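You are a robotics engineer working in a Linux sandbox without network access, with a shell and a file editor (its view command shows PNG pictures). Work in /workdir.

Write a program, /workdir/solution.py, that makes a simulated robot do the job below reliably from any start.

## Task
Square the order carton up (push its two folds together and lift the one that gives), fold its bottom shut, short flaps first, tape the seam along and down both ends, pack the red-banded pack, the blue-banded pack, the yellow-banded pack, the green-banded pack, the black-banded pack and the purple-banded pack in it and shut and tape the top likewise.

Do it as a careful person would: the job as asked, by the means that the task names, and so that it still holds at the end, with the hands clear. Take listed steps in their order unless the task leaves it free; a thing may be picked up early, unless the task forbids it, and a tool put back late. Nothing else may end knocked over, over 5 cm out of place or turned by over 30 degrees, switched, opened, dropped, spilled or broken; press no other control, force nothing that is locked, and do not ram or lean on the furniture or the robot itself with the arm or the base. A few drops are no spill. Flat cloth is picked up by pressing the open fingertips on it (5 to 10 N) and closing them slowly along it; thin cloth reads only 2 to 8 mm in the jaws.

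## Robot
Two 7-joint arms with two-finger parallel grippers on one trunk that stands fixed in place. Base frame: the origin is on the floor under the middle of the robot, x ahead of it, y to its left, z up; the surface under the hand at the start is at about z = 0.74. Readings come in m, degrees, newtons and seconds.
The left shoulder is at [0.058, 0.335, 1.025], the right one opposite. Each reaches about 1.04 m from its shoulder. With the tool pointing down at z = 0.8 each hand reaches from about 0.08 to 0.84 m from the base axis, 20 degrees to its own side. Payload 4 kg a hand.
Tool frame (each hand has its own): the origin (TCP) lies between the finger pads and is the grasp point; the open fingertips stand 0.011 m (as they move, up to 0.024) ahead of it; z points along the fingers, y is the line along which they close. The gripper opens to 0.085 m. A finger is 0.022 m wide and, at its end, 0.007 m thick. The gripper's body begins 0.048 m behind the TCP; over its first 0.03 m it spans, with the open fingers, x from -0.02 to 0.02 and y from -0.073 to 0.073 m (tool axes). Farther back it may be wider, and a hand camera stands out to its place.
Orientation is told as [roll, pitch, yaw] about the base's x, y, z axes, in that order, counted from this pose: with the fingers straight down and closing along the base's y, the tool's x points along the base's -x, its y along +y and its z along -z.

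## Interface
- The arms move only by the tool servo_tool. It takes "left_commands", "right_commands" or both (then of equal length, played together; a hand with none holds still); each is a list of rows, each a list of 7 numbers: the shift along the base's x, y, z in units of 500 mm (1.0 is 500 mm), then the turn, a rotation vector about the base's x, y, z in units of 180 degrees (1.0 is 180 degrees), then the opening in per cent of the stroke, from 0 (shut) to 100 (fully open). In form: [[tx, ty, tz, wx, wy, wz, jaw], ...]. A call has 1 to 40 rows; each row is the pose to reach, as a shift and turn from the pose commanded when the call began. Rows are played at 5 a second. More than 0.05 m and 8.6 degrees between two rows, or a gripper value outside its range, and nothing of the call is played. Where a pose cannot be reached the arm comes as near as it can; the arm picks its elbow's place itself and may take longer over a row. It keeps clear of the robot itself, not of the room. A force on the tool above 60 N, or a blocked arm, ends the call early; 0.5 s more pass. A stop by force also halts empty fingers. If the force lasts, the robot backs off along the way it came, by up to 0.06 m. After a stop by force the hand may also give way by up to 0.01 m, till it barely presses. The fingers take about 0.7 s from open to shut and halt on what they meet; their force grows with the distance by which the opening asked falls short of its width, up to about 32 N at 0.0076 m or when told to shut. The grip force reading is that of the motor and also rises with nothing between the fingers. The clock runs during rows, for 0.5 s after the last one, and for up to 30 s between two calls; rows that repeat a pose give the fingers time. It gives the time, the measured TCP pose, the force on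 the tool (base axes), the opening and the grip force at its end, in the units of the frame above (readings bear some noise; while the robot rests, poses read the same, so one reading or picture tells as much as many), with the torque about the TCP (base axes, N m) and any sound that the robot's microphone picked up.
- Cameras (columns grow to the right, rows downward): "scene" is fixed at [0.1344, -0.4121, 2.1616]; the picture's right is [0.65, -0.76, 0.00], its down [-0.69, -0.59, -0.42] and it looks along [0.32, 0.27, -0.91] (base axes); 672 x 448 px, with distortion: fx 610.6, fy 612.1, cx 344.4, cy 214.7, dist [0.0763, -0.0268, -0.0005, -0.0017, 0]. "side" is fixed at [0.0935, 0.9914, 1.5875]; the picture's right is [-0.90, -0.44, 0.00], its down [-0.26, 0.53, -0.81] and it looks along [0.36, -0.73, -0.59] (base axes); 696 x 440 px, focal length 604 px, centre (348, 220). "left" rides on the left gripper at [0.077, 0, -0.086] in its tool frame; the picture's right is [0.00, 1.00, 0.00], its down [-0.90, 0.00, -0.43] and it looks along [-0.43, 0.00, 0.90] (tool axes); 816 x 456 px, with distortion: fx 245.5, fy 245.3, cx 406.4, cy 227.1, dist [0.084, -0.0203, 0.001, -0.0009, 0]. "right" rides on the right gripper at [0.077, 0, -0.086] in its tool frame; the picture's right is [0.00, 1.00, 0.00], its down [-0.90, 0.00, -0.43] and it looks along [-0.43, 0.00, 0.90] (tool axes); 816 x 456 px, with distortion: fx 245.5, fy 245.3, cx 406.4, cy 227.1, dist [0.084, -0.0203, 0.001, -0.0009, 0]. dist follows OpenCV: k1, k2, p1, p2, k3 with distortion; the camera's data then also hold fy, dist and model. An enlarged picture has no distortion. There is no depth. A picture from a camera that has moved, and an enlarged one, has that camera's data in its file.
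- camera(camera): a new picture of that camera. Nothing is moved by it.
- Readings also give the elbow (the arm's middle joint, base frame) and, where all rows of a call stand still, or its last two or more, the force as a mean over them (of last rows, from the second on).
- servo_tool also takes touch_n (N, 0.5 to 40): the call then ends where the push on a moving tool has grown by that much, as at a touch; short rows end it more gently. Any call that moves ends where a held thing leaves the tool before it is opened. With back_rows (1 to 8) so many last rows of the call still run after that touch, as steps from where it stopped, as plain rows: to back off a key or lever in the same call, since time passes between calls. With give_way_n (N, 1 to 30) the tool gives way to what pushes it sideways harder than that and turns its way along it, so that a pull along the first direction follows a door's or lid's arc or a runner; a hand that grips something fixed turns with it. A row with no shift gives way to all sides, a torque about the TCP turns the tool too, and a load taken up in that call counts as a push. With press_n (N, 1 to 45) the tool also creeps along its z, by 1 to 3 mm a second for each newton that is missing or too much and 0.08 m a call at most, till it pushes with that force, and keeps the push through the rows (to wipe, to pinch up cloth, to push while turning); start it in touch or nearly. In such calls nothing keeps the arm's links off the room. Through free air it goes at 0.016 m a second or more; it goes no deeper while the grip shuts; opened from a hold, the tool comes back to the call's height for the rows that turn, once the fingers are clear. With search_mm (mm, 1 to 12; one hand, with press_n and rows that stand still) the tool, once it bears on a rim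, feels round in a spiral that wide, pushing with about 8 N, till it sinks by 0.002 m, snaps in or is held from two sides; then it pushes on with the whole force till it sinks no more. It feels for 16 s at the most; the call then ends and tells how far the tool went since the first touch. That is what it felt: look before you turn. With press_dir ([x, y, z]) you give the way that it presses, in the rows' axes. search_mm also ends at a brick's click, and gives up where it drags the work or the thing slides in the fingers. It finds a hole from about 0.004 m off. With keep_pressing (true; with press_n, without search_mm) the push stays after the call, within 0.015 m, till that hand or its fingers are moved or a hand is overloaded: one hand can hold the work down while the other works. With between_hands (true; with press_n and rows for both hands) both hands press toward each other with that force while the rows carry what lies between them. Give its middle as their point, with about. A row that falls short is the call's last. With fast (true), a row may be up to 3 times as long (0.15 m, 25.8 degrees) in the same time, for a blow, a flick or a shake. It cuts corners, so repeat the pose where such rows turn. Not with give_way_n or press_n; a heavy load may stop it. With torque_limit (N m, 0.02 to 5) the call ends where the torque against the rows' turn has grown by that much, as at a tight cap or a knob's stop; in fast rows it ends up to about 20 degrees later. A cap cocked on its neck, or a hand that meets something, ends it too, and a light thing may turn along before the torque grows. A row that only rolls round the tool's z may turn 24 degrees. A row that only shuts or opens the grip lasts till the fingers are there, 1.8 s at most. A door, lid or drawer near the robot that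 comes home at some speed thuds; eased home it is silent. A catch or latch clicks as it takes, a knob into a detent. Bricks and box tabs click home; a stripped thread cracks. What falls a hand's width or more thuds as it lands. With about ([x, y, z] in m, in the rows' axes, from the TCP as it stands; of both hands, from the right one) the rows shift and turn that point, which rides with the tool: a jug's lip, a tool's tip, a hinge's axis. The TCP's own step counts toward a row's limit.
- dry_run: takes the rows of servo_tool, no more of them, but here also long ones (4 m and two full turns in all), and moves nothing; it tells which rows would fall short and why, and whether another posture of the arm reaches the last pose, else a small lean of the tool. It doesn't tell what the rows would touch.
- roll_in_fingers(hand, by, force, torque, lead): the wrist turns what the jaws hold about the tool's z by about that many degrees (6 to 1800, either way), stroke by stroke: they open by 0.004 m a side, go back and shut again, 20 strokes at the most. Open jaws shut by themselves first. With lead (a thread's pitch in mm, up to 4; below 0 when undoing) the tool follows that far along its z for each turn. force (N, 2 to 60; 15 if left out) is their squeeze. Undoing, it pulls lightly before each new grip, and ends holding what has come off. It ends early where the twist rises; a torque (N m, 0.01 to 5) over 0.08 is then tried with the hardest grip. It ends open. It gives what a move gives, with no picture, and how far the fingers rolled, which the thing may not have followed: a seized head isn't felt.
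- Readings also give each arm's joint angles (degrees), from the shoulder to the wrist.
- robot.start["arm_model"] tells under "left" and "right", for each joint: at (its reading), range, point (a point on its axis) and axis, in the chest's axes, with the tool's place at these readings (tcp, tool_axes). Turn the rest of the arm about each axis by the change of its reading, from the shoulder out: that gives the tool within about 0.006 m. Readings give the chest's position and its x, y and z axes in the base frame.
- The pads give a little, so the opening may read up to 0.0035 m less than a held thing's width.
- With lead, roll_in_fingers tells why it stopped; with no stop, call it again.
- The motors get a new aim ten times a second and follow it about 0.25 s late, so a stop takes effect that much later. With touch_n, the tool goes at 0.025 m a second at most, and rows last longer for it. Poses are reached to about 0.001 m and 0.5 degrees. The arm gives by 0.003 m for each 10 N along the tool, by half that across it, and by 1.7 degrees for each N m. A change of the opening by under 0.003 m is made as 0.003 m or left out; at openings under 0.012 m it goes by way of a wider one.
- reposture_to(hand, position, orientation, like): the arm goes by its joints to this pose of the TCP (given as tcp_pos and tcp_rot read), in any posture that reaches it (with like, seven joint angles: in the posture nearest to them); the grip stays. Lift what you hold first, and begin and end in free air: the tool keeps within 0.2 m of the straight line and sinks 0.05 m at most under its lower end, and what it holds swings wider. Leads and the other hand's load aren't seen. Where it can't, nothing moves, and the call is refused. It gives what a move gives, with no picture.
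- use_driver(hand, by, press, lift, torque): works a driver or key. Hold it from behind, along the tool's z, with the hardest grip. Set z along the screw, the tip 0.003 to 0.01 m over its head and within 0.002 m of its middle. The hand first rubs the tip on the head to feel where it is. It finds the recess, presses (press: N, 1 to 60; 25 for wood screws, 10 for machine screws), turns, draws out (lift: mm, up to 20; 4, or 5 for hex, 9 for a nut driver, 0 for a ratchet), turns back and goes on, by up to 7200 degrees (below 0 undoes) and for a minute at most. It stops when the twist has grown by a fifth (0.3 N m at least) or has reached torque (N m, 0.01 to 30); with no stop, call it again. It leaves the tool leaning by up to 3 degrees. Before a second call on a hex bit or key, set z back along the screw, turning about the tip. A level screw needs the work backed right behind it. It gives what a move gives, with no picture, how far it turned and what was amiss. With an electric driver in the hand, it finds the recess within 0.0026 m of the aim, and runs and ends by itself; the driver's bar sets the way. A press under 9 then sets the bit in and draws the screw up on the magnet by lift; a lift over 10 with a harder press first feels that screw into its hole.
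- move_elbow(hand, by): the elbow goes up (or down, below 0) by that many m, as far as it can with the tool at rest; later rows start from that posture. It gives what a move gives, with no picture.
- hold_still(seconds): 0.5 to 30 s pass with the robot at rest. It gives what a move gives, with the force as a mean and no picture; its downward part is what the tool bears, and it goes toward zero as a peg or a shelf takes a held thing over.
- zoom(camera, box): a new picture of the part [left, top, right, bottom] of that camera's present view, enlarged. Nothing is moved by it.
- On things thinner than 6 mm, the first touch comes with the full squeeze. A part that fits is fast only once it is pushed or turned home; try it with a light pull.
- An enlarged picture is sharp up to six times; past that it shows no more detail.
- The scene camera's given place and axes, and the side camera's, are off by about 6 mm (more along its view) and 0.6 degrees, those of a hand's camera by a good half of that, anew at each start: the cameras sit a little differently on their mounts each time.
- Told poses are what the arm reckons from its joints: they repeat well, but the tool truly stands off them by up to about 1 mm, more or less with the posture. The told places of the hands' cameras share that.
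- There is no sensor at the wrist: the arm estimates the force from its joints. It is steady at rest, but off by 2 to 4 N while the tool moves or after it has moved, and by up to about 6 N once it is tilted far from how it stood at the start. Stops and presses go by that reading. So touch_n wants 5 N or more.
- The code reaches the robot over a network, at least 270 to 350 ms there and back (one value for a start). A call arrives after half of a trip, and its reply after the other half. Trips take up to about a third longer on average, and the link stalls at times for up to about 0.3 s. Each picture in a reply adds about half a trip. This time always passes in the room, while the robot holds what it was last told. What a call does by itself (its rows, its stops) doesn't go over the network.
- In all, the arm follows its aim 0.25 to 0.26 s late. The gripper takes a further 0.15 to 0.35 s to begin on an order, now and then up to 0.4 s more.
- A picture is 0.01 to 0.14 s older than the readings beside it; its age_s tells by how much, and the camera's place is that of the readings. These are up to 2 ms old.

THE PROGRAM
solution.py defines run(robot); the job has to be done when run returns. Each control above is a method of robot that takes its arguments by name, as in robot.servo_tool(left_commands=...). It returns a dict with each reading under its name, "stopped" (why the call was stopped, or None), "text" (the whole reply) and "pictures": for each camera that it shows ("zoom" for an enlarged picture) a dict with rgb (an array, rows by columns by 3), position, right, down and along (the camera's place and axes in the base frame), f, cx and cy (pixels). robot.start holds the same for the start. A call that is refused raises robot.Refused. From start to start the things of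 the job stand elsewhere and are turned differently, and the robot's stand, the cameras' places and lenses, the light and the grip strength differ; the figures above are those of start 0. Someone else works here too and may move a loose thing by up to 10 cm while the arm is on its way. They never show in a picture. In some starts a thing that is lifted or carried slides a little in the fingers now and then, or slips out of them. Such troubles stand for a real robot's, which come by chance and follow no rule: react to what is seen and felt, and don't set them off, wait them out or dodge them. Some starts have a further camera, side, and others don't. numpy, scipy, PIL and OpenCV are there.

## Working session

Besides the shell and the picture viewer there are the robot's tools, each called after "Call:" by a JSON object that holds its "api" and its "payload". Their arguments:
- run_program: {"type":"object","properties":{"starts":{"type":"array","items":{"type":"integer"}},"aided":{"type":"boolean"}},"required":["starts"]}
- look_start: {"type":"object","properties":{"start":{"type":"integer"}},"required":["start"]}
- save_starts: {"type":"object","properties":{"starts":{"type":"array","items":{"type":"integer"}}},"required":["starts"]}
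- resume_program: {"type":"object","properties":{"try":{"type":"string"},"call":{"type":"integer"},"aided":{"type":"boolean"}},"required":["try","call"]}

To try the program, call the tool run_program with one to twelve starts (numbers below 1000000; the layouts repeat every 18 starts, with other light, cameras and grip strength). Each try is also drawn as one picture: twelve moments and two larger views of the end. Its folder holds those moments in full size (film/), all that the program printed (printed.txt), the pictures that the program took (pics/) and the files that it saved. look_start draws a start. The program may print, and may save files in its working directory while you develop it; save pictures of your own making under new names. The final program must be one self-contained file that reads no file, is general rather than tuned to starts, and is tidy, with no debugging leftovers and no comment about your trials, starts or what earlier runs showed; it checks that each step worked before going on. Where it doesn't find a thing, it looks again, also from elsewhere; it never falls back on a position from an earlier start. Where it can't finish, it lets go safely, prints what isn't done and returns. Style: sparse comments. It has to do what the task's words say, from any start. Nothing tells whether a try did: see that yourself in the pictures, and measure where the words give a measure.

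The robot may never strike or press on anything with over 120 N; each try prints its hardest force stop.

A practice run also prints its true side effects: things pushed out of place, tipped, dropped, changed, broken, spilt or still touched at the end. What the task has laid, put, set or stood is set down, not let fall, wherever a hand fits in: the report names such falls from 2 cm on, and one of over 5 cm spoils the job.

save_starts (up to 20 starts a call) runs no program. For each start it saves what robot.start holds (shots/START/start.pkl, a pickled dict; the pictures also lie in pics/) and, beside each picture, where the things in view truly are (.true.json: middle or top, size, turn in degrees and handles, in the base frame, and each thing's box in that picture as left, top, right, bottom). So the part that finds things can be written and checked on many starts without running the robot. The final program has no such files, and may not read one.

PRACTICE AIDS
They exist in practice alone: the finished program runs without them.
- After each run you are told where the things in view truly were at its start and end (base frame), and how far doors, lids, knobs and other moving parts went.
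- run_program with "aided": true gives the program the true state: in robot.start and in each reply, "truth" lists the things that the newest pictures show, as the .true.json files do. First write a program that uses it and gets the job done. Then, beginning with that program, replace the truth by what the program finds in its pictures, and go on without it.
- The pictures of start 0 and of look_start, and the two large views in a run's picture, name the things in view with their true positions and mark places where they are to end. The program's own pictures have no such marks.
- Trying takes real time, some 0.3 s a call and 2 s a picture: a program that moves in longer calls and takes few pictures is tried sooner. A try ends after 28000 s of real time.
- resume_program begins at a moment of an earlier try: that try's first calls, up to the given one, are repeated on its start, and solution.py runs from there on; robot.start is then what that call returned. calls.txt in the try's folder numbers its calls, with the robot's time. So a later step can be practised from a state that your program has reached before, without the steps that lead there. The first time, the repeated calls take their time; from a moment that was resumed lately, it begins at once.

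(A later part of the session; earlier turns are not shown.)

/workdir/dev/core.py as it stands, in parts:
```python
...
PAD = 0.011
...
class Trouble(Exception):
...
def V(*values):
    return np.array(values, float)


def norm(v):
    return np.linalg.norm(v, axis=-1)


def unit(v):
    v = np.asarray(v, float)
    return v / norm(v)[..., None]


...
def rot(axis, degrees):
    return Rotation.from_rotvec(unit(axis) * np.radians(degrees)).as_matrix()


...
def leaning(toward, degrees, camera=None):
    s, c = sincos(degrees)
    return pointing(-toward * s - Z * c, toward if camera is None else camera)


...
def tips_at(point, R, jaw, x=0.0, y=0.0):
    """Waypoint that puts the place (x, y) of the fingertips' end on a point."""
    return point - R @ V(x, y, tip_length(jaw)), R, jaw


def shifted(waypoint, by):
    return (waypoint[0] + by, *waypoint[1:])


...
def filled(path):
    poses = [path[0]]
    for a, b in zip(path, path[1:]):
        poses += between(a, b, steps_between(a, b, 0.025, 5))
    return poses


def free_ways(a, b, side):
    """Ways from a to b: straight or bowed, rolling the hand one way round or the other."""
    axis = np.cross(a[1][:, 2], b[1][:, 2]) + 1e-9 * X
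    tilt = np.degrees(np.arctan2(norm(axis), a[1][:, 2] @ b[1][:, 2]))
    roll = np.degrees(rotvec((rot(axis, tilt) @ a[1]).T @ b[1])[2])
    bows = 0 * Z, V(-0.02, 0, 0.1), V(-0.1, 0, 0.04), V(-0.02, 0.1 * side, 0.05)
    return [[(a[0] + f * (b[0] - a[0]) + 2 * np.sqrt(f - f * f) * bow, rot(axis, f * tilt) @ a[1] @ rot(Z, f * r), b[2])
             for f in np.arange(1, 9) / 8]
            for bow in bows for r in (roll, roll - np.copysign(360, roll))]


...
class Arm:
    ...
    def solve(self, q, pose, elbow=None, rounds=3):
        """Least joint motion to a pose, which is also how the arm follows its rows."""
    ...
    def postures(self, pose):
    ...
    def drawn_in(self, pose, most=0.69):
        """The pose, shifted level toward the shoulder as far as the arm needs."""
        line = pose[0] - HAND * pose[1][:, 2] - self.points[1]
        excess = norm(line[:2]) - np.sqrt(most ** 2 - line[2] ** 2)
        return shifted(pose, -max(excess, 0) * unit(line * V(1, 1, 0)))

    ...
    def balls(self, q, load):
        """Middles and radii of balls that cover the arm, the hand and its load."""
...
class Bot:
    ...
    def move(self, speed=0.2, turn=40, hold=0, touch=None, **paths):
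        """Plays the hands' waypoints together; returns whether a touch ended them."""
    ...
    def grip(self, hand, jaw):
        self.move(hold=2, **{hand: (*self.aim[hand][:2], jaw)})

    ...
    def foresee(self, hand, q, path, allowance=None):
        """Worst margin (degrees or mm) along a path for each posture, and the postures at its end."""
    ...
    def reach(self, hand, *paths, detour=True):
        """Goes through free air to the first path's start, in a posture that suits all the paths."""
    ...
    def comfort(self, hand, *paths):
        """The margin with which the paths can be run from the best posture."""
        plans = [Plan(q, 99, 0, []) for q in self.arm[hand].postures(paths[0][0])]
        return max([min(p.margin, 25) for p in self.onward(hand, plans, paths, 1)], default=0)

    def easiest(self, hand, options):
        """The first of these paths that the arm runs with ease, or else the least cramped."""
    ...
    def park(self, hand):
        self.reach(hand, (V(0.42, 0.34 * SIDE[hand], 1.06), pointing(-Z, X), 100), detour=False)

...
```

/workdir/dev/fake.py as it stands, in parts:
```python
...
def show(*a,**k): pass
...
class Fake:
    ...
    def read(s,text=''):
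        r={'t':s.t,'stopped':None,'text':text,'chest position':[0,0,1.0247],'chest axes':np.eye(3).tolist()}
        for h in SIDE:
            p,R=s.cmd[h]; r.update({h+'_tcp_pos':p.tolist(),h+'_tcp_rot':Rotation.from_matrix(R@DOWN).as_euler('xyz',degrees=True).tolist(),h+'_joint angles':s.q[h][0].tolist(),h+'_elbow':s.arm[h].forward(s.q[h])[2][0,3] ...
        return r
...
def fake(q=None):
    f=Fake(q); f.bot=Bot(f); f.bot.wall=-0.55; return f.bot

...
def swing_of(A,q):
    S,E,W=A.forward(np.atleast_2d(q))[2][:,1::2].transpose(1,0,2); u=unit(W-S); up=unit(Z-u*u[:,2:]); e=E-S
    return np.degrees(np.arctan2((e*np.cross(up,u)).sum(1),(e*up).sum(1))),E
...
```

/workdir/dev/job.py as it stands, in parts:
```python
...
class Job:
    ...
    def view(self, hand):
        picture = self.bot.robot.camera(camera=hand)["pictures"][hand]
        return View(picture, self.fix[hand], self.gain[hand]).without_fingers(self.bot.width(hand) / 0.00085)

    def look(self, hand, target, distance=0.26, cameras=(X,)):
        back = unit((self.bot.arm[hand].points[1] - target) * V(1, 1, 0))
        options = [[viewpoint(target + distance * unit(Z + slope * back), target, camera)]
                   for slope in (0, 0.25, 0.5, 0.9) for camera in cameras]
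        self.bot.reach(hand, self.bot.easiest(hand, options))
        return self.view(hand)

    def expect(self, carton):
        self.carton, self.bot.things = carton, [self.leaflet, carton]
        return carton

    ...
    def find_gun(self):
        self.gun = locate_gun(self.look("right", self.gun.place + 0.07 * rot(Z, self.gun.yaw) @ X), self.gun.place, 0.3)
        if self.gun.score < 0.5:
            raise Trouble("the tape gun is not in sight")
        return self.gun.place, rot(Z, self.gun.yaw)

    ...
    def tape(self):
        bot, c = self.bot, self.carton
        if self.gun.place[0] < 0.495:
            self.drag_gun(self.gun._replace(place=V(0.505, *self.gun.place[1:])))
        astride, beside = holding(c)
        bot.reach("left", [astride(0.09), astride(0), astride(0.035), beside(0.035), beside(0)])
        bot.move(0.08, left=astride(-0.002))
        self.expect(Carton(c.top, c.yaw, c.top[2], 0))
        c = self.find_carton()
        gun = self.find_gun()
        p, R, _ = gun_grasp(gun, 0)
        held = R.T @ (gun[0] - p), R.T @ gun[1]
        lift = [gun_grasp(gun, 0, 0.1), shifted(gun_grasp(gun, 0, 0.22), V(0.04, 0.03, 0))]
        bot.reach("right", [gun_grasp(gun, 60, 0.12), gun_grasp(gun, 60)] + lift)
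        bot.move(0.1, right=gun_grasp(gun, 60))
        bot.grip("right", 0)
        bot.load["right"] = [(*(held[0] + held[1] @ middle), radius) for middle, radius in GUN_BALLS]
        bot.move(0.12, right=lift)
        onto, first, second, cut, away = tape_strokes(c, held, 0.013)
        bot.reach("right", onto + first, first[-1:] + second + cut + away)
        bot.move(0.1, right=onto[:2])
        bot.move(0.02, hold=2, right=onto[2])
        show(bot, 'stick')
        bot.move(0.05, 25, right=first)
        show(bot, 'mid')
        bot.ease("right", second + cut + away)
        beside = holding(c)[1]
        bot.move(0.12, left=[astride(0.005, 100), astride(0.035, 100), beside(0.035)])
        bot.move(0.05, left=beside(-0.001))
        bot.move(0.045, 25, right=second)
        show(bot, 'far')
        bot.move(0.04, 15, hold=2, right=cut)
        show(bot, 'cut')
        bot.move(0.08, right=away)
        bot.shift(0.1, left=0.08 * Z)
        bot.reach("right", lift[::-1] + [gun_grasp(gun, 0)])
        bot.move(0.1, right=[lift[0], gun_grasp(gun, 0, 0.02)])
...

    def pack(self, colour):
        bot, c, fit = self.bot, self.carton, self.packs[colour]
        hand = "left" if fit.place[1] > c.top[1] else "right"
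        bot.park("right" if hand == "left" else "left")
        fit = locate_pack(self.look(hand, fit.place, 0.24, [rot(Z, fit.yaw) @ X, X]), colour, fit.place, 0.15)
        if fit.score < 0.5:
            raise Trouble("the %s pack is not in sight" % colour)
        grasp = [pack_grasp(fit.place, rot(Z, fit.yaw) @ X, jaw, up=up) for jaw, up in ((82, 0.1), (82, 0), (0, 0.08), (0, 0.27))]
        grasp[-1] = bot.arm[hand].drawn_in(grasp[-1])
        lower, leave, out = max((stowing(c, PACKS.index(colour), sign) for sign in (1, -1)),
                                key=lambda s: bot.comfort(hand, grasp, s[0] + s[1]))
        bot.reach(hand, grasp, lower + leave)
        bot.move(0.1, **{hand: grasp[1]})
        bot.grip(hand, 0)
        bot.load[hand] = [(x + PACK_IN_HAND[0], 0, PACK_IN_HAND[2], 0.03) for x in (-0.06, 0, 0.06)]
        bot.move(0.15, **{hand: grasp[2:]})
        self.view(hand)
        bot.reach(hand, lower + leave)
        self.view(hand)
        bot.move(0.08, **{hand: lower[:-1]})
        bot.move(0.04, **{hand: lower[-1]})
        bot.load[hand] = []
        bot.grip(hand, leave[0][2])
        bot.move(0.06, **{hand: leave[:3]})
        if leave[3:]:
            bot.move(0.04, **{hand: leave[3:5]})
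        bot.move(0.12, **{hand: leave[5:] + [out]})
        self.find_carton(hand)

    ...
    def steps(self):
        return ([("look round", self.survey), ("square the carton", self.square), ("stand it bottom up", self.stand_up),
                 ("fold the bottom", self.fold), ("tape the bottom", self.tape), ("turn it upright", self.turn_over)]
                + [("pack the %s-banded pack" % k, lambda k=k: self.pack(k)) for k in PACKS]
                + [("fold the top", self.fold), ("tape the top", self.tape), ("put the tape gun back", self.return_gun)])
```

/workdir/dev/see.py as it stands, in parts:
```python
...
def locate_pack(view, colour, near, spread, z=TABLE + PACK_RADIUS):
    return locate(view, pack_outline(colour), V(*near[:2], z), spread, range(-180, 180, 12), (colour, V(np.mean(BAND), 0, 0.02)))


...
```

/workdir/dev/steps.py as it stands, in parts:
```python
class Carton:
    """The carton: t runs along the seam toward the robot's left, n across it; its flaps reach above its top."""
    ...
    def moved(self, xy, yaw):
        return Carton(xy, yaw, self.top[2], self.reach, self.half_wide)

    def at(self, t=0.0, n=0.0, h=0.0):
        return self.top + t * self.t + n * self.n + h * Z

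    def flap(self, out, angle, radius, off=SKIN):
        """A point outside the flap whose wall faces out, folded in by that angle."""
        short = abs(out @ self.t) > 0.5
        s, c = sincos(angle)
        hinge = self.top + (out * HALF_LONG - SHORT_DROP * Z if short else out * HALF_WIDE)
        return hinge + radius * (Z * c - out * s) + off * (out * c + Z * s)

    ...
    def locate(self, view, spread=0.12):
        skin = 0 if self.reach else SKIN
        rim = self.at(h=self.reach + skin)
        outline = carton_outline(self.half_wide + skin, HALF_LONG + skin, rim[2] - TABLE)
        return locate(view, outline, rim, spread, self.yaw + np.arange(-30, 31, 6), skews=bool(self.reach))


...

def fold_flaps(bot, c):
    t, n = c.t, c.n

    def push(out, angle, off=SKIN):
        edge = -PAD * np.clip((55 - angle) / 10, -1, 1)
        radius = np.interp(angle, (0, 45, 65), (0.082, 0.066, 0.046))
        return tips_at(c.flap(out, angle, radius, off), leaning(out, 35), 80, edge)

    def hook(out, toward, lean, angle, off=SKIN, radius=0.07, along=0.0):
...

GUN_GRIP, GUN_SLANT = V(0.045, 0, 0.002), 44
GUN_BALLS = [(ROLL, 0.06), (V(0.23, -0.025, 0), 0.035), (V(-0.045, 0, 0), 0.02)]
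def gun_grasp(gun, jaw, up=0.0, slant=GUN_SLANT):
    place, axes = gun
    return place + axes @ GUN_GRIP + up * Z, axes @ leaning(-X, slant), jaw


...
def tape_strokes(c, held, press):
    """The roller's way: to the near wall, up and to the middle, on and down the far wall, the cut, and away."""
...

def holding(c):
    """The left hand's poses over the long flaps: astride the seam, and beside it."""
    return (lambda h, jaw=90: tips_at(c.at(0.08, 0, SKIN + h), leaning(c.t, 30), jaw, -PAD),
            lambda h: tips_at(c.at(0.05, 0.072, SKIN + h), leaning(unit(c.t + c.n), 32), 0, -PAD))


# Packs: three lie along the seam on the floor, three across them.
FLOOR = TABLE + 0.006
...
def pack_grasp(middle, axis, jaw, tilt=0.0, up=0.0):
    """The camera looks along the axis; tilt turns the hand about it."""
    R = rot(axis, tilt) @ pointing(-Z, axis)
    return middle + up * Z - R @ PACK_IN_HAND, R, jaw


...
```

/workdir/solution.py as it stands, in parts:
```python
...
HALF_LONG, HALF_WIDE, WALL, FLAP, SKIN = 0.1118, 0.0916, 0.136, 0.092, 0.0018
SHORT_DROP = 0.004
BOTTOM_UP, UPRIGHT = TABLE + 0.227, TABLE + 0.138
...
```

```bash
cd /workdir; python3 - <<'E'
s=open('dev/steps.py').read()
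a=s.index('def holding'); b=s.index('# Packs: three lie')
s=s[:a]+'''def astride(c, height, jaw=90):
    """The left hand over both long flaps."""
    return tips_at(c.at(0.088, 0, SKIN + height), leaning(c.t, 38, -c.t), jaw, -PAD)


def beside(c, height):
    """The left hand over the far flap, out of the gun's way."""
    return tips_at(c.at(0.06, 0.076, SKIN + height), leaning(unit(c.t + c.n), 32, c.n - c.t), 0, 0, -0.007)


'''+s[b:]
a=s.index('def fold_flaps'); b=s.index('GUN_GRIP, GUN_SLANT')
s=s[:a]+'''def folding(c):
    """The hands' paths that crease the short flaps, hold them down and crease the long ones over them."""
    t, n = c.t, c.n

    def push(out, angle, off=SKIN):
        edge = -PAD * np.clip((55 - angle) / 10, -1, 1)
        radius = np.interp(angle, (0, 45, 65), (0.082, 0.066, 0.046))
        return tips_at(c.flap(out, angle, radius, off), leaning(out, 35), 80, edge)

    def hook(out, toward, lean, angle, off=SKIN, radius=0.07, along=0.0):
        R = leaning(toward, lean, out)
        low = -0.007 * np.sign(R[2, 1])
        return tips_at(c.flap(out, angle, radius, off) - along * toward, R, 0, -PAD, low * min(1, angle / 45))

    def straddle(h):
        return tips_at(c.at(0, 0.033, h - SHORT_DROP + SKIN), leaning(t, 3 + 180 * h, n), 90)

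    angles = (0, 15, 30, 45, 60, 75, 90, 103)
    left = [shifted(push(t, 0, 0.03), 0.06 * Z), push(t, 0, 0.02)] + [push(t, a) for a in angles]
    right = [hook(-t, -n, 30, 0, 0.02, r, 0.035) for r in (0.13, 0.07)] + [hook(-t, -n, 30, a, along=0.035) for a in angles]
    near = [push(-n, 0, 0.04)] + [push(-n, a) for a in (0, 15, 30, 45, 60, 78, 99)]
    far = ([hook(n, t, 35, 0, 0.02, r) for r in (0.125, 0.075)]
           + [hook(n, t, 35, a, radius=0.075) for a in (0, 15, 30, 45, 60, 75, 92)])
    return ([left, left[-2:3:-1], [shifted(left[4], 0.03 * Z), straddle(0.08), straddle(-0.009)],
             [straddle(0.13)] + far[:2], far[2:], far[-2:3:-1] + [shifted(far[4], 0.05 * Z)]],
            [right, right[-2:3:-1] + [shifted(right[4], 0.08 * Z), shifted(right[4], 0.08 * Z - 0.2 * n)],
             near, near[-2:2:-1] + [shifted(near[3], 0.05 * Z - 0.1 * n)]])


def fold_flaps(bot, c):
    left, right = folding(c)
    bot.reach("left", sum(left, []))
    bot.reach("right", right[0] + right[1])
    bot.move(0.08, left=left[0], right=right[0])
    show(bot, 'short')
    bot.move(0.12, left=left[1], right=right[1])
    bot.move(0.1, left=left[2])
    bot.reach("right", right[2] + right[3])
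    bot.move(0.08, right=right[2])
    show(bot, 'near')
    bot.move(left=left[3])
    bot.move(0.08, left=left[4])
    show(bot, 'far')
    bot.move(0.1, left=left[5], right=right[3])


'''+s[b:]
open('dev/steps.py','w').write(s)
s=open('dev/job.py').read()
a=s.index("        astride, beside = holding(c)"); b=s.index("        gun = self.find_gun()\n        p, R")
s=s[:a]+'''        bot.reach("left", [astride(c, 0.1), astride(c, -0.012), astride(c, 0.03), beside(c, 0.03), beside(c, -0.012)])
        bot.move(0.08, hold=2, left=astride(c, -0.012))
        show(bot, 'astride')
        c = Carton(c.top, c.yaw, c.top[2], 0)
        pressed, fit = c, c.locate(self.view("left"), 0.03)
        c = self.expect(c.moved(fit.place, fit.yaw))
'''+s[b:]
s=s.replace('''        beside = holding(c)[1]
        bot.move(0.12, left=[astride(0.005, 100), astride(0.035, 100), beside(0.035)])
        bot.move(0.05, left=beside(-0.001))''','''        self.view("left")
        bot.move(0.12, left=[astride(pressed, -0.004, 100), astride(pressed, 0.03, 100), beside(c, 0.03)])
        bot.move(0.05, left=beside(c, -0.012))''')
s=s.replace('''        bot.move(0.12, right=lift)
''','''        self.view("right")
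        bot.move(0.12, right=lift)
''').replace('''        bot.move(0.1, right=onto[:2])
''','''        self.view("right")
        bot.move(0.1, right=onto[:2])
''')
a=s.index("    def pack(self"); b=s.index("        lower, leave, out = max(")
s=s[:a]+'''    def find_pack(self, hand, colour):
        fit = self.packs[colour]
        fit = locate_pack(self.look(hand, fit.place, 0.24, [rot(Z, fit.yaw) @ X, X]), colour, fit.place, 0.15)
        if fit.score < 0.5:
            raise Trouble("the %s pack is not in sight" % colour)
        self.packs[colour] = fit
        return fit.place, rot(Z, fit.yaw) @ X

    def fetch(self, hand, colour):
        """Draws a far pack nearer."""
        bot, fit = self.bot, self.packs[colour]
        goal = V(min(fit.place[0] - 0.05, 0.69), *fit.place[1:])
        options = []
        for lean in (10, 20, 30, 38):
            R = leaning(-X, lean, rot(Z, fit.yaw) @ X)
            short = (0.004 + 0.022 * abs(R[2, 1])) * R[:, 2]
            options.append([(fit.place - 0.08 * R[:, 2], R, 82), (fit.place - short, R, 82),
                            (goal - short + 0.002 * Z, R, 0), (goal - 0.08 * R[:, 2], R, 82)])
        path = bot.easiest(hand, options)
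        bot.reach(hand, path)
        bot.move(0.08, **{hand: path[1]})
        bot.grip(hand, 0)
        bot.move(0.1, **{hand: path[2]})
        bot.grip(hand, 82)
        bot.move(**{hand: path[3]})
        self.packs[colour] = fit._replace(place=goal)

    def pack(self, colour):
        bot, c = self.bot, self.carton
        hand = "left" if self.packs[colour].place[1] > c.top[1] else "right"
        bot.park("right" if hand == "left" else "left")
        for _ in range(3):
            middle, axis = self.find_pack(hand, colour)
            grasp = [pack_grasp(middle, axis, jaw, up=up) for jaw, up in ((82, 0.08), (82, 0), (0, 0.07), (0, 0.27))]
            grasp[-1] = bot.arm[hand].drawn_in(grasp[-1])
            if bot.comfort(hand, grasp) > 10:
                break
            self.fetch(hand, colour)
'''+s[b:]
open('dev/job.py','w').write(s)
E
time ./off 0 1 3 7 | cut -c1-200
```

```text
1 TROUBLE fold the top FAKE left limit at fold_flaps:148 q=[-24.  31. -68. 109.  49.  37. 179.] miss 0.000 p=[0.5143 0.0996 0.9719] 1 {'hands': (-108, 'tape:159 3-9'), 'lim': (4, 'fold_flaps:148')} sw
0 {'hands': (-81, 'tape:159 3-9')} swings 34 t 854 cpu 83
3 {'hands': (-81, 'tape:159 3-9')} swings 28 t 843 cpu 70/workdir/dev/core.py:40: RuntimeWarning: invalid value encountered in divide
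  return v / norm(v)[..., None]
numpy/linalg/_linalg.py:2431: RuntimeWarning: invalid value encountered in det
  r = _umath_linalg.det(a, signature=signature)
Traceback (most recent call last):
  File "/workdir/dev/offall.py", line 8, in <module>
    if i not in skip: step()
                      ~~~~^^
  File "/workdir/dev/job.py", line 102, in fold
    fold_flaps(self.bot, c)
    ~~~~~~~~~~^^^^^^^^^^^^^
  File "/workdir/dev/steps.py", line 143, in fold_flaps
    bot.reach("left", sum(left, []))
    ~~~~~~~~~^^^^^^^^^^^^^^^^^^^^^^^
  File "<string>", line 72, in _reach2
  File "/workdir/dev/dbg.py", line 74, in reach
    try: return _reach(b,hand,path,*a,**k)
                ~~~~~~^^^^^^^^^^^^^^^^^^^^
  File "/workdir/dev/core.py", line 403, in reach
    self.park(hand)
    ~~~~~~~~~^^^^^^
  File "/workdir/dev/core.py", line 437, in park
    self.reach(hand, (V(0.42, 0.34 * SIDE[hand], 1.06), pointing(-Z, X), 100), detour=False)
    ~~~~~~~~~~^^^^^^^^^^^^^^^^^^^^^^^^^^^^^^^^^^^^^^^^^^^^^^^^^^^^^^^^^^^^^^^^^^^^^^^^^^^^^^
  File "<string>", line 72, in _reach2
  File "/workdir/dev/dbg.py", line 74, in reach
    try: return _reach(b,hand,path,*a,**k)
                ~~~~~~^^^^^^^^^^^^^^^^^^^^
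  File "/workdir/dev/core.py", line 401, in reach
    found += [(p, effort) for p in self.plans(hand, paths, effort)]
                                   ~~~~~~~~~~^^^^^^^^^^^^^^^^^^^^^
  File "/workdir/dev/core.py", line 388, in plans
    plans = self.travelled(hand, plans, start, goal, effort, allowance)
  File "/workdir/dev/core.py", line 365, in travelled
    ways = free_ways(start, goal, SIDE[hand])[:1 if effort < 2 else 2 if allowance is None else None]
           ~~~~~~~~~^^^^^^^^^^^^^^^^^^^^^^^^^
  File "/workdir/dev/core.py", line 110, in free_ways
    roll = np.degrees(rotvec((rot(axis, tilt) @ a[1]).T @ b[1])[2])
                      ~~~~~~^^^^^^^^^^^^^^^^^^^^^^^^^^^^^^^^^^^
  File "/workdir/dev/core.py", line 52, in rotvec
    return Rotation.from_matrix(R).as_rotvec()
           ~~~~~~~~~~~~~~~~~~~~^^^
  File "scipy/spatial/transform/_rotation.pyx", line 1159, in scipy.spatial.transform._rotation.Rotation.from_matrix
numpy.linalg.LinAlgError: SVD did not converge

real	2m34.378s
user	5m1.158s
sys	0m0.662s
```

```bash
cd /workdir; sed -i 's|    return v / norm(v)\[..., None\]|    return v / np.maximum(norm(v), 1e-12)[..., None]|; s|np.cross(a\[1\]\[:, 2\], b\[1\]\[:, 2\]) + 1e-9 \* X|np.cross(a[1][:, 2], b[1][:, 2])|' dev/core.py
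cat > dev/t6.py <<'E'
exec(open('/workdir/dev/fake.py').read())
b=fake(); b.wall=-0.51
gun=(V(0.5,-0.392,0.769),np.eye(3)); p,R,_=gun_grasp(gun,0); held=(R.T@(gun[0]-p),R.T@gun[1])
load=[(*(held[0]+held[1]@m),r) for m,r in GUN_BALLS]
for c in (Carton((0.585,0.03),48,BOTTOM_UP),Carton((0.585,0.03),57,UPRIGHT),Carton((0.54,0.08),48,BOTTOM_UP),Carton((0.54,0.08),64,UPRIGHT)):
    onto,first,second,cut,away=tape_strokes(c,held,0.013); B=first[-1:]+second+cut+away
    A=b.arm['right']; q=A.postures(B[0]); q=q[(q[:,1]>0)&(q[:,5]>0)]; m,_=b.foresee('right',q,B); sr=swing_of(A,q)[0]; q,sr,m=q[m>8][::2],sr[m>8][::2],m[m>8][::2]
    sweep=[]
    for pose in filled(B): q=A.solve(q,pose)[0]; sweep.append(A.balls(q,load)[0]); rr=A.balls(q,load)[1]
    sweep=np.stack(sweep,1)
    L=b.arm['left']; P=[astride(c,0.1),astride(c,-0.012),astride(c,0.03),beside(c,0.03),beside(c,-0.012)]
    q=L.postures(P[0]); q=q[(q[:,1]>0)&(q[:,5]>0)][::2]; ml,e=b.foresee('left',q,P); sl=swing_of(L,q)[0]; bl,rl=L.balls(e,[])
    print(c.top,c.yaw,'right',sr.round(),m.round())
    for i in range(len(q)):
        if ml[i]>5:
            D=norm(sweep[:,:,:,None]-bl[i])-rr[:,None]-rl
            print('   left',round(sl[i]),int(ml[i]),'elbow',bl[i,3].round(2),'links',(1000*D[...,:8].min((1,2,3))).round(),'hand',round(1000*D[...,8:].min()))
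E
python3 dev/t6.py
```

```text
[0.585 0.03  0.967] 48 right [-80. -60. -40. -20.] [22. 33. 26. 18.]
   left -80 6 elbow [0.34 0.1  1.23] links [-106. -106. -106. -106.] hand -12
   left -59 19 elbow [0.33 0.12 1.27] links [-102. -102. -102. -102.] hand -12
   left -39 28 elbow [0.31 0.14 1.3 ] links [-100. -100. -100. -100.] hand -12
   left -20 14 elbow [0.31 0.17 1.32] links [-67. -67. -67. -67.] hand -12
   left 0 6 elbow [0.3  0.29 1.37] links [23. 23. 23. 23.] hand -12
   left 20 13 elbow [0.32 0.45 1.33] links [86. 86. 86. 86.] hand -12
   left 40 20 elbow [0.35 0.5  1.28] links [98. 98. 98. 98.] hand -12
   left 60 35 elbow [0.37 0.53 1.23] links [102. 102. 102. 102.] hand -12
   left 80 30 elbow [0.4  0.54 1.16] links [103. 103. 103. 103.] hand -12
[0.585 0.03  0.878] 57 right [-80. -60. -40. -20.] [26. 18. 23. 11.]
   left -60 9 elbow [0.32 0.1  1.26] links [-88. -88. -88. -88.] hand -12
   left -40 25 elbow [0.31 0.13 1.3 ] links [-42. -42. -42. -42.] hand -12
   left -20 18 elbow [0.31 0.18 1.33] links [3. 3. 3. 3.] hand -12
   left 40 29 elbow [0.36 0.54 1.23] links [114. 114. 114. 114.] hand -12
   left 60 31 elbow [0.38 0.56 1.16] links [114. 114. 114. 114.] hand -12
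   left 80 10 elbow [0.4  0.57 1.08] links [114. 114. 114. 114.] hand -12
[0.54  0.08  0.967] 48 right [-80. -60. -40. -19.] [15. 21. 23. 20.]
   left -59 19 elbow [0.32 0.13 1.29] links [-105. -105. -105. -105.] hand -12
   left -39 24 elbow [0.3  0.16 1.32] links [-104. -104. -104. -104.] hand -12
   left 21 11 elbow [0.27 0.48 1.35] links [37. 37. 37. 37.] hand -12
   left 41 15 elbow [0.3  0.54 1.3 ] links [46. 46. 46. 46.] hand -12
   left 61 34 elbow [0.32 0.58 1.25] links [52. 52. 52. 52.] hand -12
   left 80 34 elbow [0.35 0.59 1.18] links [55. 55. 55. 55.] hand -12
[0.54  0.08  0.878] 64 right [-80. -60. -40.] [20. 20. 20.]
   left -40 16 elbow [0.28 0.15 1.33] links [-19. -19. -19.] hand -12
   left -20 11 elbow [0.27 0.2  1.36] links [21. 21. 21.] hand -12
   left 20 12 elbow [0.29 0.56 1.3 ] links [114. 114. 114.] hand -12
   left 40 26 elbow [0.31 0.59 1.24] links [114. 114. 114.] hand -12
   left 60 26 elbow [0.33 0.62 1.17] links [114. 114. 114.] hand -12
   left 80 7 elbow [0.36 0.62 1.07] links [114. 114. 114.] hand -12
```

```bash
cd /workdir && ls
```

```text
__pycache__
dev
mk
mk2
mont.py
off
pics
pr
runs
shots
solution.py
start0
tr.py
```

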